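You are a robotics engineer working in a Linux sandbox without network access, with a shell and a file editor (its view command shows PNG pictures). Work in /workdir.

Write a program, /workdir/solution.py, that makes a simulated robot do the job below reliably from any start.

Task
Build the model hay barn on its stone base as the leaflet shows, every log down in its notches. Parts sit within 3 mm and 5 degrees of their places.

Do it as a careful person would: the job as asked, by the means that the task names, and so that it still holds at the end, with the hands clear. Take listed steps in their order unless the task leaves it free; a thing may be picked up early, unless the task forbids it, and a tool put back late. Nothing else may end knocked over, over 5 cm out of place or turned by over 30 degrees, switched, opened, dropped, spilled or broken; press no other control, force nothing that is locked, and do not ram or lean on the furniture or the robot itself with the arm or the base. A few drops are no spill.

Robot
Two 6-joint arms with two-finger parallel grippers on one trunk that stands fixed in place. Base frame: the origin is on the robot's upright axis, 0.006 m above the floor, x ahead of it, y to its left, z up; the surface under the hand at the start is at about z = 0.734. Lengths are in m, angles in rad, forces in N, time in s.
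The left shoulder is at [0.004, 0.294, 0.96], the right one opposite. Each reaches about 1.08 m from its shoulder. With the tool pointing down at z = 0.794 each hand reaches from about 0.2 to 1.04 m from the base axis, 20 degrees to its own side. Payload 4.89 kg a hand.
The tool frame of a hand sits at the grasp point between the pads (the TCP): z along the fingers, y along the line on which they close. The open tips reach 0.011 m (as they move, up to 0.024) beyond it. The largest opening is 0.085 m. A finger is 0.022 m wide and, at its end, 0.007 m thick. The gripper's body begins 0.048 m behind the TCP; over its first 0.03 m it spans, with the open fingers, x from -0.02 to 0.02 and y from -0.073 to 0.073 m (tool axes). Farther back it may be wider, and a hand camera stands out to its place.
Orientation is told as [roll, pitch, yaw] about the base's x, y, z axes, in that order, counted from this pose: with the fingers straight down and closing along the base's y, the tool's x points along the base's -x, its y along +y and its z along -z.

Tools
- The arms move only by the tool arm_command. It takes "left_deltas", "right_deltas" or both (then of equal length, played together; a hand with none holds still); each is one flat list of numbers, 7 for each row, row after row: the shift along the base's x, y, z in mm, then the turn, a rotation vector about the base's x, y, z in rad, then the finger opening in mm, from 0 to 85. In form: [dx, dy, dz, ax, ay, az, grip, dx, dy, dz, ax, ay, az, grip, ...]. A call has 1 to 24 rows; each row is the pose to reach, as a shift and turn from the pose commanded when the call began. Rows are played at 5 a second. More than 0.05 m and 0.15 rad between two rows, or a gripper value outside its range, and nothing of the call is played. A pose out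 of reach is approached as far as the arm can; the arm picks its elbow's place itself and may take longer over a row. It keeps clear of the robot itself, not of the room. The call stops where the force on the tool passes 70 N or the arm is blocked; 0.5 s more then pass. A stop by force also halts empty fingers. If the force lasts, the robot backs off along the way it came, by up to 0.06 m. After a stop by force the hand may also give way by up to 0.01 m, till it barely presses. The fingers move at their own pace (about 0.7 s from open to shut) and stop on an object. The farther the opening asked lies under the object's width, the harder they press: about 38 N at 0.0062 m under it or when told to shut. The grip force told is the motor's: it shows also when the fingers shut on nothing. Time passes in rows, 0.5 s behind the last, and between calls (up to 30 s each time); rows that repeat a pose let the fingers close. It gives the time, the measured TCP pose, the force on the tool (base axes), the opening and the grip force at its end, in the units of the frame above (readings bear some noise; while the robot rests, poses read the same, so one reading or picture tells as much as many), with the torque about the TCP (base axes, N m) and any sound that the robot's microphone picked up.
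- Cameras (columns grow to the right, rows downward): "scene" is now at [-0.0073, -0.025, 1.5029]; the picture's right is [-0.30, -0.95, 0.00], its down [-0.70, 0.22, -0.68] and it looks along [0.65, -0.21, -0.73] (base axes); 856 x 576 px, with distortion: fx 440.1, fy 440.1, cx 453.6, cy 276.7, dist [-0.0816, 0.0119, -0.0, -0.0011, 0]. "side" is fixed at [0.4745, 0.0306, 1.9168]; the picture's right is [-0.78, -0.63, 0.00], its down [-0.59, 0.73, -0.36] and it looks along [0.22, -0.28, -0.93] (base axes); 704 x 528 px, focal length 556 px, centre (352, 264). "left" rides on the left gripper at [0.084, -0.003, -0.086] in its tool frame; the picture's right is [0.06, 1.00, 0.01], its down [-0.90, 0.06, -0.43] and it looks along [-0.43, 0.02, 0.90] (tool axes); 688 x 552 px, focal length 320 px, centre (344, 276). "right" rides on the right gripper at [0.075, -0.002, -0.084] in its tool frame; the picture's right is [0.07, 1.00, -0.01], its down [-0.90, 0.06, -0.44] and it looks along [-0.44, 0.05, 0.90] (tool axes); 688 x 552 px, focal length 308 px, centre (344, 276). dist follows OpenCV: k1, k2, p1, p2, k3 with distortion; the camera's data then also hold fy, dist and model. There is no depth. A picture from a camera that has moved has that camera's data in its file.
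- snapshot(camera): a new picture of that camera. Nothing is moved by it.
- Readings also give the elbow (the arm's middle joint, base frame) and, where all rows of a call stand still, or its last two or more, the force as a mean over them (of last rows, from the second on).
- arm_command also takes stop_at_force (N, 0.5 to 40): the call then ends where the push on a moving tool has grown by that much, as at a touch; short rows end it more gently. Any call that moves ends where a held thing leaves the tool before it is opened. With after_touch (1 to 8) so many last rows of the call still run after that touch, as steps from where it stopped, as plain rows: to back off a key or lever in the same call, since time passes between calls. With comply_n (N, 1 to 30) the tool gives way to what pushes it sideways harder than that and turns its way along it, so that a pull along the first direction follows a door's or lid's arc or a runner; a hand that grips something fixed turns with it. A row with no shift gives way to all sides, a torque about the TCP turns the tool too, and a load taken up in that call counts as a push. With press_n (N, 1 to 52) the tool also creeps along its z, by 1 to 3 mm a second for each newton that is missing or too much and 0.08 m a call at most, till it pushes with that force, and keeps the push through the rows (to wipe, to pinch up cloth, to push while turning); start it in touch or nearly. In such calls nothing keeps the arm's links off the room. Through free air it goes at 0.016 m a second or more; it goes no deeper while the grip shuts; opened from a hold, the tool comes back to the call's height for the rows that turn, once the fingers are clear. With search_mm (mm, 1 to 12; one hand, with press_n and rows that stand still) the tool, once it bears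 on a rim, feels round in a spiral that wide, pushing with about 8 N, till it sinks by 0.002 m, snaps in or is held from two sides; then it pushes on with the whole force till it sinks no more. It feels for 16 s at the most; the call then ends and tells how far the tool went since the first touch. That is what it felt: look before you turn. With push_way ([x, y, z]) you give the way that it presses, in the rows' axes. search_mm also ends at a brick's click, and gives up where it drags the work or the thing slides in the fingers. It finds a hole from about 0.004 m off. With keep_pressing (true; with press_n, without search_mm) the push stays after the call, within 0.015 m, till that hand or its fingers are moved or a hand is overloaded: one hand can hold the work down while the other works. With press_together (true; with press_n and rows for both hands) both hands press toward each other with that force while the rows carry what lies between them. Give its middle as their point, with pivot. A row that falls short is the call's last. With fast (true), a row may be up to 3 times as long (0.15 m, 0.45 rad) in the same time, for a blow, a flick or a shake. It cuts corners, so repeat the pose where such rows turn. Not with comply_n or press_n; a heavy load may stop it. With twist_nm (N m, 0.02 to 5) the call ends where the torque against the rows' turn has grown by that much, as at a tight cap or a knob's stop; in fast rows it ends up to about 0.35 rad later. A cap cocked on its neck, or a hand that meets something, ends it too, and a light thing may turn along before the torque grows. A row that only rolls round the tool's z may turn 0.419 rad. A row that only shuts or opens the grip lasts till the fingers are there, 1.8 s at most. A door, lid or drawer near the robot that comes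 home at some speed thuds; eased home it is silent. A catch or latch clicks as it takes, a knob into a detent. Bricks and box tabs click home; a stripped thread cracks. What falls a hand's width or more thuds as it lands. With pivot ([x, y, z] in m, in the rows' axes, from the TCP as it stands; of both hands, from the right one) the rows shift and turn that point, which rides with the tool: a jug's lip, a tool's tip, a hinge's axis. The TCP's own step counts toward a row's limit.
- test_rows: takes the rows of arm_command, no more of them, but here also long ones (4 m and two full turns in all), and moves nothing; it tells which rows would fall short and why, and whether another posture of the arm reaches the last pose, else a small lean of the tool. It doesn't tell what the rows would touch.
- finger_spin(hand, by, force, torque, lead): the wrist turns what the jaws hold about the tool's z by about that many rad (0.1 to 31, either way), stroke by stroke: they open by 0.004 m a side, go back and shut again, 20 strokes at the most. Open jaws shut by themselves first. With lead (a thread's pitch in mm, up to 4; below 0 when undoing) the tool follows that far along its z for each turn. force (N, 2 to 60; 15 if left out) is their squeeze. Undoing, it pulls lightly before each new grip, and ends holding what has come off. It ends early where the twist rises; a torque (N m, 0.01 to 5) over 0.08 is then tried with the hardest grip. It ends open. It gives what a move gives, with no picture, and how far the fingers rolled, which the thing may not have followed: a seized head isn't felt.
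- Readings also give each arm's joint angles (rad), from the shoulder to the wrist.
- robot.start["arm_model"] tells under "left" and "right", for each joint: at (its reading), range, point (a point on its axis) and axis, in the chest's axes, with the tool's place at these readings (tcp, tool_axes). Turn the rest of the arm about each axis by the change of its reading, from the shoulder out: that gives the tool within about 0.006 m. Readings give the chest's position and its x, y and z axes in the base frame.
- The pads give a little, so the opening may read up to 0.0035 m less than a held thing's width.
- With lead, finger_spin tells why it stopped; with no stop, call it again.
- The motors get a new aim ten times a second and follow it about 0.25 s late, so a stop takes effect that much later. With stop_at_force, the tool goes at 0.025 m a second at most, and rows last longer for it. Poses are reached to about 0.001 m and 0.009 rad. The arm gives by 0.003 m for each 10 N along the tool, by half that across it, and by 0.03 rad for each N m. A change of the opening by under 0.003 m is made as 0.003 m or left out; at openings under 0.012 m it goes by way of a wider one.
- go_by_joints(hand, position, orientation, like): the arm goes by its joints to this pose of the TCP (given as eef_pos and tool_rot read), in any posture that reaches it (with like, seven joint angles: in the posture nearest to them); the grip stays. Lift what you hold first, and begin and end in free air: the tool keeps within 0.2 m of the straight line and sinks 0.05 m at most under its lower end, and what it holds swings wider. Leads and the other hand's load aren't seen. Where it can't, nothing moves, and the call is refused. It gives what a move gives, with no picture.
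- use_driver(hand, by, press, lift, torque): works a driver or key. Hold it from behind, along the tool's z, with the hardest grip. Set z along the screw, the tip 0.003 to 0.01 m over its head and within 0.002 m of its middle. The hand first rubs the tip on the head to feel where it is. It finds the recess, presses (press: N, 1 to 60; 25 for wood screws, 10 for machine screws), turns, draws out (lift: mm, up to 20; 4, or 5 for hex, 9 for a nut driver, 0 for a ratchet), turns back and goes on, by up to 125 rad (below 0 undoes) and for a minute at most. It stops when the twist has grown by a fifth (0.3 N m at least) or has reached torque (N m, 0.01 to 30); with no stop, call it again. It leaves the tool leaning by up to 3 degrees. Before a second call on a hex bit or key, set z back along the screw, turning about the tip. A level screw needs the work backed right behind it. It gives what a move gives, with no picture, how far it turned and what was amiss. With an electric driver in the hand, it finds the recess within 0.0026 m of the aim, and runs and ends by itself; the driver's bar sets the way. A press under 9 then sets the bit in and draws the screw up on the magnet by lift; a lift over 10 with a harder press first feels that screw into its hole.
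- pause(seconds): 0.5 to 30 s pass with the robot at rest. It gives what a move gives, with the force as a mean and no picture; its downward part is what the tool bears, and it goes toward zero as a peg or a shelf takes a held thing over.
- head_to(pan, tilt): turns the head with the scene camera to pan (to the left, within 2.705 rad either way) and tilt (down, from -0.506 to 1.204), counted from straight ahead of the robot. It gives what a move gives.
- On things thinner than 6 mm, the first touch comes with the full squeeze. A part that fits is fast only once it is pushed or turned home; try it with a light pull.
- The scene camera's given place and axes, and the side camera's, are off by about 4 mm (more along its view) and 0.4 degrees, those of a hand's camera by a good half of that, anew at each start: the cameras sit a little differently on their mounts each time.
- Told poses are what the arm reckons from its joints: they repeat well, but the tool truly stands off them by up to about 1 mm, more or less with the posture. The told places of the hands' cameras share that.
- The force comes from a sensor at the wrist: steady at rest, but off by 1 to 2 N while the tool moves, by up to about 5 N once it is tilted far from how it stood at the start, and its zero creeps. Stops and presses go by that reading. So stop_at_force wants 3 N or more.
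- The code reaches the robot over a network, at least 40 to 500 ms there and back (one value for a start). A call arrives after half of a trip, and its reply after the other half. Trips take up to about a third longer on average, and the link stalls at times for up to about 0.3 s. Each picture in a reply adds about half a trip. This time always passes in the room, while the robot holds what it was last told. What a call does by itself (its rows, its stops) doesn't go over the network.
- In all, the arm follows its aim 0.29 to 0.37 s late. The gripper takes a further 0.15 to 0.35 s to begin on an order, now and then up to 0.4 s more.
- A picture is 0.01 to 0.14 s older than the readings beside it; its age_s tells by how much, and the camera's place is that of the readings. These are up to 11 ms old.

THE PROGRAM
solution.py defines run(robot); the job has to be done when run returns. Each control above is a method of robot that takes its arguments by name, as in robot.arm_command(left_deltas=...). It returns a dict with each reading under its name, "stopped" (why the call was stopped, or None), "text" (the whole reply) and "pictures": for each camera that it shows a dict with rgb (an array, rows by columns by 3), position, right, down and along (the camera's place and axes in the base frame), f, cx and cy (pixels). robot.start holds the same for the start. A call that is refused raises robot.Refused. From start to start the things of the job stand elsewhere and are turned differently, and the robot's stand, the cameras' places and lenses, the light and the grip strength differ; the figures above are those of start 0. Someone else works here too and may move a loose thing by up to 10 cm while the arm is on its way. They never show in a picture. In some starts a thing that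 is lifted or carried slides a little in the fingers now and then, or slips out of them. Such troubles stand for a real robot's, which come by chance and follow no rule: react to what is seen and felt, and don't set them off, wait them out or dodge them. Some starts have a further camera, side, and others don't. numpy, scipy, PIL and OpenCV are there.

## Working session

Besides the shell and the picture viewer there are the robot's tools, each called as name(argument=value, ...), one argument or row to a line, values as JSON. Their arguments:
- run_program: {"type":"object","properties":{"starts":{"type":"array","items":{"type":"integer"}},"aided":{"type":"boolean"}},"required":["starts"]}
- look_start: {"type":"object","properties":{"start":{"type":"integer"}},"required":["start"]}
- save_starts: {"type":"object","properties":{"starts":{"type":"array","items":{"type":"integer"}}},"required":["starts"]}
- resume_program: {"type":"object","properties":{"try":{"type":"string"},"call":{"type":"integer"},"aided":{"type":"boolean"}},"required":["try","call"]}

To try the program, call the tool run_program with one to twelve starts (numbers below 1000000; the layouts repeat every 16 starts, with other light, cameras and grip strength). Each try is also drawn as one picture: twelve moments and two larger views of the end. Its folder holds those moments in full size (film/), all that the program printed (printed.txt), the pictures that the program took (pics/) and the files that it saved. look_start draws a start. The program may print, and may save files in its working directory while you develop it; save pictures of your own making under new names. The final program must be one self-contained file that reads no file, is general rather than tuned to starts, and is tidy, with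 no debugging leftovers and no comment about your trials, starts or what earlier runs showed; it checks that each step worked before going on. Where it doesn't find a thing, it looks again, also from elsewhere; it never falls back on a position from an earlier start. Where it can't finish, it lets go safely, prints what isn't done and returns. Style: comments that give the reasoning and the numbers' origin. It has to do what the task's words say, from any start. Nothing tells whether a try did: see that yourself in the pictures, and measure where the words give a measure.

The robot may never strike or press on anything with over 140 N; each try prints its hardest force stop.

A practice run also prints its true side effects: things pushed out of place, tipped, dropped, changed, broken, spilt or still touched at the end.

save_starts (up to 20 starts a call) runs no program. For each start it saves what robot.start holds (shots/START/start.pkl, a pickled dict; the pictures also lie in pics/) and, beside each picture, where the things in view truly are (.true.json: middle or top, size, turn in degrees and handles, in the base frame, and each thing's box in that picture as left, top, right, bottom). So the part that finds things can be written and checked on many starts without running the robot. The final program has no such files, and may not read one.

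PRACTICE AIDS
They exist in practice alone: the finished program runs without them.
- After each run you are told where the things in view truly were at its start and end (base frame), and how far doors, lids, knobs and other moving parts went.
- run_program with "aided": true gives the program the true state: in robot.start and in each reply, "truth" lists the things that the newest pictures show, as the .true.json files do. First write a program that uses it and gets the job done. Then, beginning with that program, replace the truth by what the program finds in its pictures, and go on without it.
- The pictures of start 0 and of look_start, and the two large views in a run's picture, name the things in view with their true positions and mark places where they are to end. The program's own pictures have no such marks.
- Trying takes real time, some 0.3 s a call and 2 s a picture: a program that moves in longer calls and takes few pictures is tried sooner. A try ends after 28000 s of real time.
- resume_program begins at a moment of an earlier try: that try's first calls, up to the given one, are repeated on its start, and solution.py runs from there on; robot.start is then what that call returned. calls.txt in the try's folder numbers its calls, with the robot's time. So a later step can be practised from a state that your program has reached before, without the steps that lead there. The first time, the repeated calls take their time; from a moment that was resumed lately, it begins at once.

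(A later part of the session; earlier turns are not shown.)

```bash
cd /workdir && cat src/30_arm.py src/40_table.py
```

```text
# --------------------------------------------------------------------------
# One arm: its reach, its moves and its camera
# --------------------------------------------------------------------------

# Link lengths as robot.start["arm_model"] tells them.
WRIST_OFFSET, WRIST_LINK, HAND_LENGTH = 134.0, 100.0, 242.0
MAX_STRETCH = 806.0   # shoulder to forearm's end; 817 would be the singular, straight elbow
MAX_ROLL = 2.85       # the last joint ends at 3.05


class Arm:
    def __init__(self, robot, side):
        self.robot, self.side = robot, side
        self.sign = 1 if side == "left" else -1
        start = robot.start
        self.shoulder = 1000 * np.add(start["chest position"], start["arm_model"][side]["point"][0])
        self.read(start)
        self.aim, self.opening = self.tool, min(self.width, 85.0)
        self.mount = self.told_mount = inv(self.tool) @ camera_pose(self.snapshot())
        self.colours = None
        # Here the hand is out of the other's way and leaves the head a view of the table.
        self.rest = self.tool_pose((400, 380 if side == "left" else -560, 1080))
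        self.load = None   # (shape, its pose in the tool frame)

    def read(self, reply):
        self.tool = pose(np.asarray(reply[self.side + "_eef_pos"]) * 1000)
        turn = Rotation.from_euler("xyz", reply[self.side + "_tool_rot"])
        self.tool[:3, :3] = turn.as_matrix() @ np.diag([-1.0, 1.0, -1.0])
        self.width = 1000 * reply[self.side + "_grip_width"]
        self.force = np.asarray(reply.get(self.side + "_mean force", reply[self.side + "_contact_force"]))

    def wrist(self, place, pointing):
        """For a TCP place and tool axis: the forearm's end, the corner of the
        wrist, and the direction from that corner to the tool's axis."""
        centre = place - HAND_LENGTH * pointing
        dx, dy, _ = centre - self.shoulder
        heading = np.arctan2(dy, dx) + self.sign * np.arcsin(min(WRIST_OFFSET / np.hypot(dx, dy), 1))
        left = np.array([-np.sin(heading), np.cos(heading), 0])
        outward = unit(np.cross(pointing, left))
        corner = centre - WRIST_LINK * outward
        return corner + self.sign * WRIST_OFFSET * left, corner, outward

    def strain(self, T):
        """How far a tool pose stretches the arm, and the last joint's angle
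        there, which is 0 with the camera on the shoulder's side."""
        forearm, _, outward = self.wrist(T[:3, 3], T[:3, 2])
        return norm(forearm - self.shoulder), np.arctan2(outward @ T[:3, 1], -outward @ T[:3, 0])

    def reaches(self, T, spare=0.0):
        stretch, roll = self.strain(T)
        return stretch < MAX_STRETCH - spare and abs(roll) < MAX_ROLL

    def tool_pose(self, place, pointing=-Z, roll=0.0):
        T = pose(place)
        x = -self.wrist(T[:3, 3], pointing)[2]
        T[:3, :3] = np.column_stack([x, np.cross(pointing, x), pointing])
        return T @ turned(Z, roll)

    def drawn_in(self, T):
        """T, or a pose nearer to the shoulder if T is out of reach."""
        inward = unit((self.shoulder - T[:3, 3]) * (1, 1, 0))
        while self.strain(T)[0] > MAX_STRETCH:
            T = self.tool_pose(T[:3, 3] + 5 * inward, T[:3, 2], self.strain(T)[1])
        return T

    def viewpoint(self, point, height, back):
        """A tool pose `height` over a point and `back` toward the shoulder, which has
        the point in the part of the picture that the fingers leave free."""
        T = self.tool_pose(point + Z * height + back * unit((self.shoulder - point) * (1, 1, 0)))
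        for _ in range(8):
            T = self.drawn_in(T)
            # That part lies round a ray that leans from the tool's z a little toward the fingers.
            ray = unit(point - (T @ self.mount)[:3, 3])
            T = self.tool_pose(T[:3, 3], unit(T[:3, 2] + 0.5 * (ray - unit(T[:3, 2] - 0.27 * T[:3, 0]))))
        return self.drawn_in(T)

    def line(self, A, B, step=40.0):
        """Tool poses from A to B.  The last joint's angle is blended as such,
        so that the hand turns the way round which that joint can go."""
        roll_a, roll_b = self.strain(A)[1], self.strain(B)[1]
        n = max(1, int(np.ceil(norm(B[:3, 3] - A[:3, 3]) / step)))
        while True:
            poses = []
            for t in np.arange(1, n + 1) / n:
                mix = (1 - t) * A + t * B
                poses.append(self.tool_pose(mix[:3, 3], unit(mix[:3, 2]), (1 - t) * roll_a + t * roll_b))
            turn = max(norm(turn_between(a, b)) for a, b in zip([A] + poses, poses))
            if turn < 0.14:   # a row may turn by 0.15
                return poses
            n = int(n * turn / 0.14) + 1

    def play(self, poses, opening=None, **options):
        """Go through the poses, one to a row.  Returns whether the arm got to the end."""
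        self.opening = self.opening if opening is None else opening
        for first in range(0, len(poses), 24):
            chunk = poses[first:first + 24]
            rows = [[*(T[:3, 3] - self.aim[:3, 3]), *turn_between(self.aim, T), self.opening] for T in chunk]
            reply = self.robot.arm_command(**{self.side + "_deltas": np.ravel(rows).tolist()}, **options)
            self.reply = reply
            self.read(reply)
            self.aim = chunk[-1]
            if reply["stopped"]:
                self.aim = min(chunk, key=lambda T: norm(T - self.tool))
                self.settle()
                return False
        return True

    def settle(self):
        """Rows count from the pose last commanded, which the robot changes by itself at a stop
        or in a press.  With no load on the arm, that pose lies this near to the measured one."""
        shift = (self.aim - self.tool)[:3, 3].clip(-0.6, 0.6)
        self.aim = pose(turn=turn_between(self.tool, self.aim).clip(-0.005, 0.005)) @ self.tool
        self.aim[:3, 3] = self.tool[:3, 3] + shift

    def follow(self, poses, opening=None, **options):
        """Like play, for a move that ends in free air; the repeated row lets the arm, which lags, come to rest."""
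        arrived = self.play([*poses, poses[-1]], opening, **options)
        LOG_("      gap", desc(inv(self.aim) @ self.tool)) if arrived else 0
        self.settle()
        return arrived and norm(self.tool - poses[-1]) < 12

    def move(self, T, step=40.0, opening=None, **options):
        return self.follow(self.line(self.aim, T, step), opening, **options)

    def grip(self, opening):
        self.play([self.aim] * 3, opening)

    def snapshot(self):
        return self.robot.snapshot(camera=self.side)["pictures"][self.side]

    def look(self, table):
        picture = self.snapshot()
        self.tool = camera_pose(picture) @ inv(self.told_mount)
        where = dict(picture=picture, camera=self.tool @ self.mount, tool=self.tool, opening=self.width)
        self.colours = self.colours or View(**where).colours(table.cells)
        return View(colours=self.colours, **where)

    def calibrate(self):
        """The camera sits some mm off its told place.  The open fingers are a target
        whose place is known exactly: where they seem to be gives that error."""
        picture = self.snapshot()
        view, pads = View(picture, self.told_mount), [(pad_edges(self.width), SAME)]
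        seen = best_of(view, pads, SAME, grid((8, 1), (8, 1), (8, 1)))
        seen, support = fit([view], pads, seen, (3, 3, 3, 0.003, 0.003, 0.003), reach=(3, 2, 2))
        if support > 0.8:
            self.mount = inv(seen) @ self.told_mount
        return support > 0.8


# --------------------------------------------------------------------------
# What lies where on the table
# --------------------------------------------------------------------------

TOLD_HEIGHT = 734.0   # good for a first look only: the true height is measured on the base
CELL = 2.5            # the spacing of the grids that are laid over the table top
IN_PLACE = 2.2        # the task allows 3 mm; the rest is left for the error of measuring


def plane_grid(T, low, high):
    """Points in the x-y plane of pose T, as an array of shape rows x columns x 3."""
    x, y = np.meshgrid(*(np.arange(a, b, CELL) for a, b in zip(low, high)), indexing="ij")
    return apply(T, np.stack([x, y, 0 * x], -1))


def profile(points, angle, half_range):
    """How many points lie at each distance along a level direction, and these distances."""
    counts, bounds = np.histogram(points[:, :2] @ (np.cos(angle), np.sin(angle)),
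                                  int(2 * half_range / CELL), (-half_range, half_range))
    return gaussian_filter1d(counts.astype(float), 1.0), bounds[:-1] + CELL / 2


def strongest_bar(points):
    """A level pose along the narrow strip that holds the most of these points."""
    middle = points.mean(0)
    strips = []
    for angle in np.arange(0.5, 180, 2) * DEG:
        counts, offsets = profile(points - middle, angle + np.pi / 2, 300)
        contrast = gaussian_filter1d(counts, 2) - 0.6 * gaussian_filter1d(counts, 7)
        strips.append((contrast.max(), angle, offsets[contrast.argmax()]))
    _, angle, offset = max(strips)
    T = pose(middle, Z * angle) @ pose(Y * offset)
    local = apply(inv(T), points)
    along = np.sort(local[abs(local[:, 1]) < 8, 0])
    run = max(np.split(along, np.flatnonzero(np.diff(along) > 8) + 1), key=len)
    return T @ pose(X * (run[0] + run[-1]) / 2), (run[-1] - run[0]) / 2


def off_place(shape, T, place):
    """How far a part at T lies from where it would at `place`: the worst of its
    corners, along each of the place's axes, and whichever way round fits best."""
    corners = shape.middle + 0.7 * (shape.corners - shape.middle)   # drawn in to about the notches
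    return min((abs(apply(inv(place) @ P, corners) - corners).max(0) for P in alike(shape, T)), key=norm)


class Part:
    """A loose part; `grain` is the mm per pixel of the picture that placed it."""

    def __init__(self, shape, T, grain=0.0):
        self.shape, self.T, self.grain = shape, max(alike(shape, T), key=lambda P: P[2, 2]), grain

    @property
    def middle(self):
        return apply(self.T, self.shape.middle)

    def overlaps(self, other):
        spine = apply(self.T, self.shape.middle + np.outer(np.linspace(-1, 1, 15), X * self.shape.half_length))
        slack = 3 * max(self.grain, other.grain) + 3
        return (other.shape.distance(apply(inv(other.T), spine)) < slack).mean() > 0.4


class Table:
    """The table top, the leaflet, the barn as far as it is built, and the loose parts."""

    def __init__(self, picture):
        """A first idea of it all, from a picture of the head's camera."""
        ahead = plane_grid(pose(Z * TOLD_HEIGHT), (450, -500), (950, 300))
        self.head_colours, self.head_error = View(picture, camera_pose(picture)).colours(ahead), SAME
        self.find_top(self.head_view(picture), TOLD_HEIGHT)
        self.head_colours = self.head_view(picture).colours(self.cells)
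        self.barn, self.built, self.loose = self.find_base(self.head_view(picture)), [(BASE, SAME)], []

    def head_view(self, picture):
        return View(picture, self.head_error @ camera_pose(picture), self.head_colours)

    def align(self, picture):
        """Once a hand's camera has measured the base, that tells the
        table's height and how far the head's camera is off."""
        view = self.head_view(picture)
        seen = best_of(view, self.built, self.barn, grid((30, 2), (30, 2)))
        seen, _ = fit([view], self.built, seen, (3, 3, 0.1, 0.001, 0.001, 0.01))
        self.head_error = pose(self.barn[:3, 3] - seen[:3, 3])
        self.find_top(self.head_view(picture), self.barn[2, 3])

    @property
    def cells(self):
        return plane_grid(self.top, self.low, self.high)

    @property
    def height(self):
        return self.top[2, 3]

    def on_top(self, points, inset):
        local = apply(inv(self.top), points)[..., :2]
        return ((local > self.low + inset) & (local < self.high - inset)).all(-1)

    def find_top(self, view, height):
        """The top's edges are where the count of blue cells jumps, which it
        does most sharply when counting square to them."""
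        cells = plane_grid(pose(Z * height), (200, -1200), (1600, 1000))
        pixels = view.project(cells)
        blue = cells[view.shows(pixels) & (abs(sample(view.warmth, pixels)) < 0.12)]

        def jumps(angle):
            return gaussian_filter1d(profile(blue, angle, 1800)[0], 2, order=1)

        angle = max(np.arange(-30, 30, 0.5) * DEG, key=lambda a: np.ptp(jumps(a)))
        ahead, across, distances = jumps(angle), jumps(angle + np.pi / 2), profile(blue, angle, 1800)[1]
        # The leaflet's foot makes a jump too, so the far edge is the last big one.
        far = find_peaks(-ahead, height=-0.5 * ahead.min())[0][-1]
        self.top = pose(Z * height, Z * angle)
        self.low, self.high = distances[[ahead.argmax(), across.argmax()]], distances[[far, across.argmin()]]
        self.find_leaflet(view)

    def find_leaflet(self, view):
        """The leaflet is the big white patch.  With the wall behind the table it is kept as an obstacle."""
        cells = self.cells
        pixels = view.project(cells)
        light, warmth = sample(view.light, pixels), sample(view.warmth, pixels)
        white = (light > 1.15 * np.median(light)) & (abs(warmth - GREY) < 0.2)
        patch = apply(inv(self.top), cells[largest_patch(grown(~grown(~white, 1), 3))])
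        foot = patch[:, 0].min() - CELL
        near = patch[patch[:, 0] < foot + 60, 1]
        # It leans back by over 15 degrees; counting on 12 leaves some room.
        card = prism(1, (near.min(), near.max()), [(foot, 0), (foot + 64, 300), (foot + 200, 300), (foot + 200, 0)])
        wall = block((self.high[0], self.high[0] + 100), (self.low[1], self.high[1]), (0, 600))
        self.backdrop = Shape("leaflet and wall", [card, wall], spacing=10.0)

    def find_base(self, view):
        """Roughly where the base lies: its two sills are light grey bars on a dark plate."""
        cells = self.cells + Z * (SILL_TOP - 3)
        pixels = view.project(cells)
        light = np.log(sample(view.light, pixels) + 10)
        bars = cv2.morphologyEx(light, cv2.MORPH_TOPHAT, np.ones((17, 17), np.uint8)).clip(0, 0.5)
        bars *= (abs(sample(view.warmth, pixels) - 0.37) < 0.17) & self.against_top(view, cells)
        found = []
        for angle in np.arange(0, 180, 3) * DEG:
            x, y, _ = abs(plane_grid(turned(Z, -angle), (-150, -150), (151, 151))).transpose(2, 0, 1)
            pattern = ((x < 95) & (abs(y - SIDE_WALL) < LOG / 2)) - 0.3 * ((x < 120) & (y < 85))
            score = cv2.filter2D(bars, -1, pattern, borderType=cv2.BORDER_CONSTANT)
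            found.append((score.max(), angle, score.argmax()))
        _, angle, cell = max(found)
        T = self.top @ turned(Z, angle)
        T[:2, 3] = cells.reshape(-1, 3)[cell, :2]
        return T

    def against_top(self, view, points):
        """Which points are seen against the table top, not the leaflet or the wooden walls."""
        rays = points - view.eye
        back = inv(self.top)
        hidden = self.backdrop.hides(apply(back, view.eye), apply(back, points.reshape(-1, 3)))
        return (self.on_top(view.eye + rays * (self.height - view.eye[2]) / rays[..., 2:], 12)
                & ~hidden.reshape(points.shape[:-1]))

    def standing(self):
        """The barn's pieces as (shape, pose in the base frame)."""
        return [(shape, self.barn @ inner) for shape, inner in self.built]

    def lying(self, but=None):
        return [(part.shape, part.T) for part in self.loose if part is not but]

    def next_step(self):
        """The shape that the leaflet asks for next and its free seats, or None when the barn is built."""
        for shape, seats in STEPS:
            free = [seat for seat in seats if not any(seat is taken for _, taken in self.built)]
            if free:
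                return shape, free
        return None

    def missing(self):
        return KIT - Counter(shape for shape, _ in self.built + self.lying())

    def is_askew(self, part):
        """Whether a part doesn't simply stand on the table the right way up."""
        return part.T[2, 2] < np.cos(6 * DEG) or part.T[2, 3] > self.height + 4

    def observe(self, view):
        """Bring the list of loose parts up to date with a picture.  Returns
        the places where it shows wood that is no part standing on the table."""
        fixed = self.standing()
        open_view = view.clear & ~grown(view.paint(fixed) > 0, 2)

        def grain(shape, T):
            ray = apply(T, shape.middle) - view.eye
            return (ray @ ray) / abs(ray[2]) / view.picture["f"]

        def ends_in_sight(shape, T):
            # With an end hidden, a long log could pass for a short one.
            ends = apply(T, shape.middle + np.outer([-1.12, -0.9, 0.9, 1.12], X * shape.half_length))
            hidden = any(s.hides(apply(inv(P), view.eye), apply(inv(P), ends)).any() for s, P in fixed)
            return view.shows(view.project(ends)).all() and not hidden

        def gone(part):
            slack = int(3 * max(part.grain / grain(part.shape, part.T), 1)) + 1
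            seen = open_view & (view.paint([(part.shape, part.T)]) > 0)
            bare = seen & ~grown((view.warmth > 0.25) | ~open_view, slack)
            return view.shows(view.project(part.middle)) and bare.sum() > max(0.15 * seen.sum(), 30)

        self.loose = [part for part in self.loose if not gone(part)]
        # What this picture shows better than any before is found anew.
        coarse = [p for p in self.loose if ends_in_sight(p.shape, p.T) and grain(p.shape, p.T) < p.grain]
        self.loose = [part for part in self.loose if part not in coarse]
        open_view &= ~grown(view.paint(self.lying()) > 0, 1)
        cells = self.cells + Z * 14   # about the height at which a log is widest
        pixels = view.project(cells)
        wood = view.shows(pixels) & (sample(view.warmth * open_view, pixels) > 0.56)
        wood[wood] = self.against_top(view, cells[wood])
        puzzling = []
        while (patch := largest_patch(wood)).sum() * CELL ** 2 > 700:
            seed, half_length = strongest_bar(cells[patch])
            wood &= (abs(apply(inv(seed), cells))[..., :2] > (half_length + 3, LOG / 2)).any(2)
            if half_length < SHORT.half_length / 2:
                continue
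            seed[2, 3] = self.height
            shape, T, sure = identify(view, seed, open_view, fixed + self.lying())
            if sure and self.on_top(T[:3, 3], 10):
                open_view &= view.paint([(shape, T)]) == 0
                wood &= sample(1.0 * grown(~open_view, 2), pixels) < 0.5
                part = Part(shape, T, grain(shape, T))
                if ends_in_sight(shape, T) and not any(part.overlaps(p) for p in self.loose):
                    self.loose.append(part)
                    continue
            puzzling.append(seed[:3, 3])
        self.loose += [old for old in coarse if not any(old.overlaps(p) for p in self.loose)]
        return [place for place in puzzling if clearance(place[None], fixed + self.lying())[0] > LOG]

    def sort_out(self, views, place):
        """Like observe, but for parts that lie anyhow round `place`, from pictures taken side by side."""
        floor = plane_grid(pose((*place[:2], self.height)), (-230, -230), (230, 230))
        points, in_sight, wooden = wood_surface(views, floor)
        eye = views[0].eye

        def gone(shape, T):
            # Seen through: the rays that should end on it go on by more than the depth's noise.
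            def hits(ends):
                return shape.hides(apply(inv(T), eye), apply(inv(T), ends[::3, ::3][in_sight[::3, ::3]])).sum()

            rays = unit(points - eye)
            return hits(points - 9 * rays * wooden[..., None]) > 0.3 * hits(points + 300 * rays) + 10

        self.loose = [part for part in self.loose if not gone(part.shape, part.T)]
        fallen = [i for i, piece in enumerate(self.standing()) if i and gone(*piece)]
        if fallen:
            self.loose += [Part(*piece) for i, piece in enumerate(self.standing())
                           if i > fallen[0] and i not in fallen]
            del self.built[fallen[0]:]
        stray = in_sight & wooden & self.against_top(views[0], points)
        while self.missing():
            known = self.standing() + self.lying()
            stray[stray] = clearance(points[stray], known) > 7
            patch = largest_patch(stray & grown(~grown(~stray, 2), 4))
            if patch.sum() * (CELL / 2) ** 2 < 900:
                break
            warmth = np.median(sample(views[0].warmth, views[0].project(points))[patch])
            found = [lay_into(views, shape, points[patch], known) for shape in self.missing()
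                     if abs(shape.solids[0].warmth - warmth) < 0.35]
            score, shape, T = max(found, key=lambda entry: entry[0], default=(0, None, None))
            LOG_("  stray", patch.sum(), round(warmth, 2), found and (shape.name, desc(T), round(score, 2)))
            if score > 0.45:
                self.loose.append(Part(shape, T))
            else:
                stray &= ~patch
        # What was hit may have been nudged.
        for part in self.loose:
            T, support = fit(views[1:], [(part.shape, SAME)], part.T, (3, 3, 1, 0.02, 0.01, 0.03),
                             self.standing() + self.lying(part), colour_reach=(6,))
            if support > 0.6:
                part.T = T
        # What lies in a seat whose turn it is needn't be laid again.
        for part in sorted(self.loose, key=lambda part: part.T[2, 3] + 100 * (part.shape is PANEL)):
            shape, seats = self.next_step() or (None, [])
            for seat in seats:
                if part.shape is shape and off_place(shape, part.T, self.barn @ seat).max() < IN_PLACE:
                    self.loose.remove(part)
                    self.built.append((shape, seat))


def clearance(points, things):
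    """How far each point lies from the nearest of these (shape, pose) pairs."""
    return np.min([shape.distance(apply(inv(T), points)) for shape, T in things], axis=0)


def identify(view, seed, open_view, others):
    """Which part, standing about along `seed`, explains the picture best:
    its shape, its pose, and whether the picture really bears it out."""
    tried = []
    for shape in KIT:
        pieces = [(shape, SAME)]
        T = best_of(view, pieces, seed, grid((36, 3), (8, 2), FIXED, FIXED, FIXED, (3 * DEG, 1.5 * DEG)), others)
        T, support = fit([view], pieces, T, (8, 4, 0.7, 0.003, 0.003, 0.05), others, colour_reach=(8, 4))
        expected = view.paint([(shape, T)])
        inside = open_view & (expected > 0)
        seen, expected = view.warmth[inside], cv2.GaussianBlur(expected, (0, 0), 1.4)[inside]
        gain = np.sum(seen - abs(seen - expected) - 1.0 * (seen < 0.15))
        # Wood where a panel has its grey board is some other part.
        gain -= np.sum(seen > expected + 0.35)
        sure = support > 0.5 and gain > 0.6 * expected.sum()
        tried.append((gain * (0.5 + support), shape, T, sure))
    return max(tried, key=lambda found: found[0])[1:]


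def lay_into(views, shape, points, others):
    """Lay a part, any way up, into points on its surface.  Returns a score
    from 0 to 1 for how well it fits them and the pictures, its shape and its pose."""
    points = points[::len(points) // 300 + 1]
    bar = strongest_bar(points)[0]
    own = abs(apply(inv(bar), points)[:, 1]) < LOG
    girth = norm((shape.high - shape.middle)[1:]) + 4
    for _ in range(5):
        middle = points[own].mean(0)
        axis = np.linalg.svd(points[own] - middle, full_matrices=False)[2][0]
        off_axis = norm(np.cross(points - middle, axis), axis=1)
        own = off_axis <= max(girth, np.percentile(off_axis, 30))
    ends = np.percentile((points[own] - middle) @ axis, (1, 99))
    # The points lie on the side that faces the camera, so the part's middle is behind them.
    frame = along(middle + axis * ends.mean() + 9 * unit(middle - views[0].eye), axis)
    pieces, tried = [(shape, pose(-shape.middle))], []
    unseen = 6 + 2 * round(abs(shape.half_length - np.ptp(ends) / 2) / 2)

    def gaps(T):
        return shape.distance(apply(inv(T), points) + shape.middle)

    for roll in range(0, 180 if shape in LOGS else 360, 30):
        # Things come to rest on a face far more often than on an edge.
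        on_face = roll % 90 == 0
        free, T = 0.01 if on_face else 0.2, frame @ turned(X, roll * DEG)
        for cutoff in (12, 6):
            T = nudged(T, solve(lambda x: gaps(nudged(T, x)), 0.05 * own, (4, 8, 8, free, 0.1, 0.1), cutoff))
        T = best_of(views[0], pieces, T, grid((unseen, 2), (4, 2), (4, 2)), others)
        T, support = fit(views[1:], pieces, T, (4, 4, 4, free, 0.05, 0.05), others, (6,), (4, 3, 2))
        score = support * min(np.mean(abs(gaps(T)) < 5) + 0.25, 1) * (1 if on_face else 0.88)
        tried.append((score, shape, T @ pieces[0][1]))
    return max(tried, key=lambda found: found[0])
```

```bash
cd /workdir && cat src/50_plan.py
```

```text
# --------------------------------------------------------------------------
# Planning: which hand takes which part how, and along which way
# --------------------------------------------------------------------------

HOVER = 60.0   # lifted by this much, a part or a fingertip passes over a gable on the table
OVER_SEAT = 25.0


def hold_of(shape, face, offset):
    """How deep the fingertips may go (as y and z on the part) and how wide the part is between
    them.  They come from `face`, counted in quarter turns from the part's top, and end a few
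    mm short of what the part may be lying on."""
    if shape is PANEL:
        return [((0, BOARD_TOP + 2.5), POLE_WIDTH), ((22 * face, BOARD_TOP / 2), BOARD_TOP),
                ((0, 4), PANEL_WIDTH)][abs(face)]
    height = gable_height(offset) if shape is GABLE else LOG
    return [((0, max(3.5, height - 28)), LOG), (((3.5 - LOG / 2) * face, height / 2), height),
            ((0, min(height - 6, 26)), LOG)][abs(face)]


class Grasp:
    """A way to hold a part: `offset` along it, the tool pitched along it (the
    camera's side up if above 0), or rolled across it to reach farther."""

    def __init__(self, shape, face, offset, pitch, roll):
        tip, self.width = hold_of(shape, face, offset)
        self.face = face
        # 5 mm to spare on each side still lets a finger into the 20 mm between neighbours.
        self.opening = min(round(self.width * (1 + abs(roll) / 2) + 10), 85)
        self.cost = abs(offset) / 25 + abs(pitch) / (15 * DEG) + abs(roll) / (2.5 * DEG)
        # The pads bear 8 mm from their tips, and are 22 mm wide.
        pad = pose((offset, *tip), -X * face * np.pi / 2) @ pose(Z * (8 * np.cos(pitch) + 11 * abs(np.sin(pitch))))
        tool = turned(Y, np.pi + pitch) @ pose(Z * (8 - tip_reach(self.width)))
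        # Rolled, the lower finger needs room.
        self.tool = pad @ pose(Z * (self.opening / 2 + 5) * abs(np.sin(roll)), X * roll) @ tool
        self.params = face, offset, round(pitch / DEG), round(roll / DEG)  # LOG_


@lru_cache(maxsize=None)
def grasps(shape, faces=(0,), rolls=(0,)):
    """The grasps of a part, the plainest first."""
    def offsets(face):
        # They keep off the notches and the panel's stones.  A gable that
        # lies flat has only the two horns beside its top notch to bear on.
        if shape is GABLE and face % 2:
            return -12, 12
        half = {SHORT: (9, 18, 60), LONG: (20, 40, 84), GABLE: (18, 36, 60), PANEL: (14, 28)}[shape]
        return 0, *half, *np.negative(half)

    return sorted((Grasp(shape, face, offset, pitch * DEG, roll * DEG)
                   for face in faces for offset in offsets(face)
                   for pitch in range(-32, 49, 8) for roll in rolls), key=lambda grasp: grasp.cost)


def backed_off(T, distance):
    """A tool pose drawn back between the open fingers, as steeply upward as that allows."""
    return pose(distance * unit(Z - T[2, 1] * T[:3, 1])) @ T


def too_close(a, A, b, B, margin):
    if norm(apply(A, a.middle) - apply(B, b.middle)) > a.radius + b.radius + margin:
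        return False
    relative = inv(B) @ A
    for one, other, T in ((a, b, relative), (b, a, inv(relative))):
        points = apply(T, one.points)
        points = points[((points > other.low - margin) & (points < other.high + margin)).all(1)]
        if len(points) and other.distance(points).min() < margin:
            return True
    return False


class Move:
    """One carry: an arm takes `part`, seen as being at pose `start`, and lets it go at pose `end`
    on the barn's `seat`.  Without a seat it is set down on the table, the right way up."""

    def __init__(self, arm, grasp, part, start, end=None, seat=None):
        self.arm, self.grasp, self.part, self.start, self.end, self.seat = arm, grasp, part, start, end, seat

    def cost(self):
        strains = [self.arm.strain(T @ self.grasp.tool) for T in (self.start, self.end)]
        return (norm((self.end - self.start)[:3, 3]) / 250
                + sum(roll ** 2 / 8 + max(stretch - 780, 0) / 40 for stretch, roll in strains))


class Slide:
    """For a part that can't be gripped where it lies: the shut fingertips
    press on its top at pose `tool` and draw it over the table by `shift`."""

    def __init__(self, arm, part, tool, shift):
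        self.arm, self.part, self.tool, self.shift = arm, part, tool, shift


class Planner:
    def __init__(self, table, arms):
        self.table, self.arms = table, arms
        self.failed = []   # tool poses at which a grasp didn't work

    def other(self, arm):
        return self.arms[arm is self.arms[0]]

    def obstacles(self, but=None):
        table = self.table
        return [*table.standing()[::-1], (table.backdrop, table.top), *table.lying(but)]

    def is_clear(self, arm, T, opening, obstacles, margin, load=None):
        """Whether the hand at T, its load and the wrist keep off the table and the obstacles."""
        bodies = [(hand_shape(round(opening)), T)] + ([(load[0], T @ load[1])] if load else [])
        if any(apply(P, shape.corners)[:, 2].min() < self.table.height + margin for shape, P in bodies):
            return False
        forearm, corner, outward = arm.wrist(T[:3, 3], T[:3, 2])
        links = np.array([0.8 * forearm + 0.2 * arm.shoulder, forearm, (forearm + corner) / 2,
                          corner - 25 * outward, corner + 50 * outward])
        room = 60 + margin   # the wrist's housings are 100 to 120 mm thick
        return links[:, 2].min() > self.table.height + room and not any(
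            shape.distance(apply(inv(P), links)).min() < room
            or any(too_close(*body, shape, P, margin) for body in bodies) for shape, P in obstacles)

    def can_stand(self, arm, T, opening, obstacles, approach=HOVER):
        """Whether the hand can come down to T with its fingers open."""
        poses = [T, backed_off(T, approach / 3), backed_off(T, approach)]
        return (T[2, 2] < -0.5 and arm.reaches(T) and arm.reaches(poses[-1])
                and not any(norm((T - failed) * (40, 40, 40, 1)) < 6 for failed in self.failed)
                and all(self.is_clear(arm, P, opening, obstacles, 1.5) for P in poses))

    def is_covered(self, part):
        return any(too_close(part.shape, raised(part.T, lift), *other, -2.5)
                   for lift in (12, 28, 44, 60) for other in self.table.standing() + self.table.lying(part))

    def seatings(self, shape):
        """The ways (cost, arm, grasp, the part's pose, seat) to put such a part on the barn now."""
        wanted, seats = self.table.next_step()
        barn, obstacles, found = self.table.barn, self.obstacles(), []
        # A panel on the roof's far side may be out of reach at its slope.  It is then held
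        # flatter and let go with its upper edge on the gables; it tips the last bit by itself.
        edge = pose(-Y * PANEL_WIDTH / 2)
        ways = sorted(((grasp.cost + flatter / 4, grasp, edge @ turned(X, flatter * DEG) @ inv(edge))
                       for grasp in grasps(shape) for flatter in ((0, 7, 14, 21) if shape is PANEL else (0,))),
                      key=lambda way: way[0])
        for cost, grasp, tilt in ways if shape is wanted else ():
            # A much more awkward way is worse than setting the part down to take it anew.
            if found and cost > found[0][0] + 2.2:
                break
            found += [(cost, arm, grasp, T, seat) for arm in self.arms for seat in seats
                      for T in alike(shape, barn @ seat @ tilt)[:2]
                      if self.can_stand(arm, T @ grasp.tool, grasp.opening, obstacles, OVER_SEAT)]
        return found

    def next_move(self):
        """What to carry or slide next, or None if nothing can be done."""
        table = self.table
        shape = table.next_step()[0]
        free = [part for part in table.loose if not self.is_covered(part)]
        wanted = [part for part in table.loose if part.shape is shape]
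        # What has fallen on or against the barn must go first.  If no wanted
        # part can be taken, it may help to clear away one of its neighbours.
        on_barn = [part for part in free if table.is_askew(part)
                   and any(too_close(part.shape, part.T, *piece, 6) for piece in table.standing())]
        beside = [part for part in free if any(part is not other and too_close(
            part.shape, part.T, other.shape, other.T, 22) for other in wanted)]
        for parts in (on_barn, [part for part in wanted if part in free], beside):
            move = parts and (self.straight_to_seat([part for part in parts if part.shape is shape])
                              or self.to_table(parts, (0,)) or self.to_table(parts, (1, -1, 2))
                              or self.slide(parts))
            if move:
                return move
        return None

    def straight_to_seat(self, parts):
        if not parts:
            return None
        # These parts are no obstacle to their own seating.
        loose, self.table.loose = self.table.loose, [p for p in self.table.loose if [p] != parts]
        seatings, self.table.loose = self.seatings(parts[0].shape), loose
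        moves = [(cost, Move(arm, grasp, part, start, end, seat)) for cost, arm, grasp, end, seat in seatings
                 for part in parts for start in alike(part.shape, part.T)[:2]]
        return next((move for _, move in sorted(moves, key=lambda entry: entry[0] + entry[1].cost())
                     if self.can_take(move)), None)

    def can_take(self, move):
        return self.can_stand(move.arm, move.start @ move.grasp.tool, move.grasp.opening, self.obstacles(move.part))

    def to_table(self, parts, faces):
        """Any way to take one of these parts by one of these faces."""
        # A panel's pole is too low for a rolled hand to get a hold on it.
        moves = [Move(arm, grasp, part, start) for part in parts
                 for grasp in grasps(part.shape, faces, (0,) if part.shape is PANEL else (0, -10, 10, -18, 18))
                 for arm in sorted(self.arms, key=lambda arm: norm(arm.shoulder - part.middle))
                 for start in alike(part.shape, part.T)[:2]]
        for move in sorted(moves, key=lambda move: move.grasp.cost):
            load = move.part.shape, inv(move.grasp.tool)
            if self.can_take(move) and (not move.grasp.face or self.meeting(move.arm, load, move.grasp.opening)):
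                return move
        return None

    def slide(self, parts):
        """The shortest slide that brings one of these parts into the open and within easy reach."""
        table = self.table
        for distance, part in itertools.product(range(40, 300, 30), parts):
            shape, obstacles = part.shape, self.obstacles(part)
            for angle in np.arange(0, 360, 15) * DEG:
                shift = distance * (level(part.T) @ turned(Z, angle))[:3, 0]
                end = pose(shift) @ part.T
                # Pushed sideways at its top, a gable or a log falls over.
                if ((shape is PANEL or abs(np.sin(angle)) < 0.6)
                        and table.on_top(apply(end, shape.corners), 30).all()
                        and any(arm.reaches(arm.tool_pose(part.middle + shift + Z * HOVER), 20) for arm in self.arms)
                        and not any(too_close(shape, end, *other, 22) for other in obstacles)
                        and not any(too_close(shape, pose(shift * gone / distance) @ part.T, *other, min(gone / 8 - 5, 6))
                                    for gone in range(20, distance, 20) for other in obstacles)
                        and (found := self.pressing(part, shift))):
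                    return found
        return None

    def pressing(self, part, shift):
        """A slide of this part by this shift, with the tool as upright as it can be; or None."""
        obstacles, lengthwise = self.obstacles(part), unit(shift) @ part.T[:3, 0]
        # Drawn lengthwise, a part also follows a finger on its leading end.
        offsets = [0, 0.88 * part.shape.half_length * np.sign(lengthwise)][:2 if abs(lengthwise) > 0.8 else 1]
        for offset, lean, arm, roll in itertools.product(
                offsets, np.arange(0, 51, 10) * DEG, self.arms, (0, 2.8, -2.8, 1.4, -1.4)):
            plumb = part.middle + offset * part.T[:3, 0] + np.outer(np.arange(60, -20, -0.5), Z)
            top = plumb[(clearance(plumb, [(part.shape, part.T)]) < 0.3).argmax()]
            outward = unit((top - arm.shoulder) * (1, 1, 0))
            T = arm.tool_pose(top, np.sin(lean) * outward - np.cos(lean) * Z, roll)
            # It is the lowest edge of the tips that bears.
            T = T @ pose((*((11, 7) * (3 * T[2, :2] / max(np.sin(lean), 0.1)).clip(-1, 1)), -tip_reach(0)))
            if all(self.can_stand(arm, pose(t * shift) @ T, 0, obstacles) for t in (0, 1, 0.5, 0.25, 0.75)):
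                return Slide(arm, part, T, shift)
        return None

    def free_spot(self, arm, face):
        """A pose on the table for the part in this hand, with `face` up; if
        possible one from which it can be taken straight to its seat."""
        table, (shape, held), obstacles = self.table, arm.load, self.obstacles()
        now = arm.aim @ held
        resting = turned(Z, np.arctan2(now[1, 0], now[0, 0])) @ turned(X, face * np.pi / 2)
        resting = raised(resting, -apply(resting, shape.corners)[:, 2].min())
        places = table.cells[::16, ::16].reshape(-1, 3)
        detour = norm(places - now[:3, 3], axis=1) + 0.5 * norm(places - table.barn[:3, 3], axis=1)
        takers = list(dict.fromkeys(way[1:3] for way in self.seatings(shape) if not face))[:2]
        for choosy in (bool(takers), False):
            for place, turn in itertools.product(places[np.argsort(detour)], sorted(range(-150, 181, 30), key=abs)):
                T = pose(place, Z * turn * DEG) @ resting
                if not (arm.reaches(T @ inv(held), 15) and table.on_top(apply(T, shape.corners), 45).all()):
                    continue
                handy = [(taker, P @ grasp.tool, grasp.opening) for taker, grasp in takers
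                         for P in alike(shape, T)[:2] if taker.reaches(P @ grasp.tool, 25)]
                if ((handy or not choosy) and not any(too_close(shape, T, *other, 25) for other in obstacles)
                        and self.can_stand(arm, raised(T, 2) @ inv(held), arm.width + 14, obstacles)
                        and (not choosy or any(self.can_stand(*way, obstacles) for way in handy))):
                    return T
        return None

    def meeting(self, giver, load, opening):
        """A part that lay on its side or back is turned up by passing it to the other hand, which
        takes it from its top.  Returns that hand's grasp, its tool pose on the part, and a pose for
        the part at which the two hands come from above left and above right; or None."""
        (shape, held), taker, obstacles = load, self.other(giver), self.obstacles()
        giving = inv(held)
        middle = np.mean([arm.shoulder for arm in self.arms], 0) + 500 * X
        cells = self.table.cells[::24, ::24].reshape(-1, 3)
        places = sorted((cell + Z * height for cell in cells[self.table.on_top(cells, 110)]
                         for height in (80, 130, 190) if norm((cell - middle)[:2]) < 280),
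                        key=lambda place: place[2] + 0.3 * norm((place - middle)[:2]))
        pairs = ((grasp, P @ grasp.tool) for grasp in grasps(shape) for P in alike(shape))
        fitting = ((grasp, taking) for grasp, taking in pairs if -0.7 < giving[:3, 2] @ taking[:3, 2] < 0.3
                   and not any(too_close(hand_shape(opening), giving @ pose(-Z * a),
                                         hand_shape(grasp.opening), taking @ pose(-Z * b), 6)
                               for a, b in ((0, 0), (0, 25), (25, 0))))
        for grasp, taking in itertools.islice(fitting, 4):
            up, left = -unit(giving[:3, 2] + taking[:3, 2]), giver.sign * unit(taking[:3, 2] - giving[:3, 2])
            between = pose(shape.middle)
            between[:3, :3] = np.column_stack([np.cross(left, up), left, up])
            for place, turn in itertools.product(places, (0, -25, 25)):
                T = pose(place, Z * turn * DEG) @ inv(between)
                if (giver.reaches(T @ giving, 40) and taker.reaches(T @ taking, 40)
                        and self.is_clear(giver, T @ giving, opening, obstacles, 20, load)
                        and self.is_clear(taker, T @ taking, grasp.opening, obstacles, 20)):
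                    return grasp, taking, T
        return None

    def lookout(self, point, height):
        """The nearer arm, and a pose for it, well clear of everything, from which to look at a point."""
        arm = min(self.arms, key=lambda arm: norm(arm.shoulder - point))
        for back in range(20, 400, 20):
            T = arm.viewpoint(np.array([*point[:2], self.table.height]), height, back)
            if self.is_clear(arm, T, 85, self.obstacles(), 60):
                break
        return arm, T

    def way(self, arm, goal, opening):
        """Tool poses to the goal, or None: a straight line, lifted or drawn toward the robot
        where something is in the way.  A load is carried low, so that it can't fall far."""
        other, step = self.other(arm), 30 if arm.load else 40
        obstacles = self.obstacles() + [(hand_shape(round(other.width)), other.aim)]
        obstacles += [(other.load[0], other.aim @ other.load[1])] if other.load else []
        ends = arm.aim, goal
        if arm.load:
            ends = [raised(T, min(arm.aim[2, 3], goal[2, 3]) - T[2, 3]) for T in ends]
        line = arm.line(*ends, step)[:-1]
        detours = sorted(itertools.product((0, 30, 60, 110), range(0, 330, 15)), key=lambda d: 3 * d[0] + d[1])

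        def aside(T, back, up):
            return arm.drawn_in(pose(Z * up - back * self.table.top[:3, 0]) @ T)

        needed = []
        for T in line:
            # Near its two ends a way can't keep farther off than they are.
            margin = min(14, *(0.4 * norm((T - end)[:2, 3]) for end in ends))
            needed.append(next((d for d in detours if self.is_clear(
                arm, aside(T, *d), max(opening, arm.width), obstacles, margin, arm.load)), None))
            if needed[-1] is None:
                return None
        # The arm cuts corners, so a detour begins a step early and is ramped.
        needed = np.array([(0, (arm.aim - ends[0])[2, 3]), *needed, (0, (goal - ends[1])[2, 3])])
        index = np.arange(len(needed))
        ramp = step * np.maximum(abs(index[:, None] - index) - 1, 0)
        needed = (needed - ramp[..., None]).max(1)
        corners = [arm.aim, *(aside(T, *d) for T, d in zip([ends[0], *line, ends[1]], needed)), goal]
        return [T for A, B in zip(corners, corners[1:]) if norm(A - B) > 0.01
                for T in arm.line(A, B, 1.2 * step)] + [goal]
```

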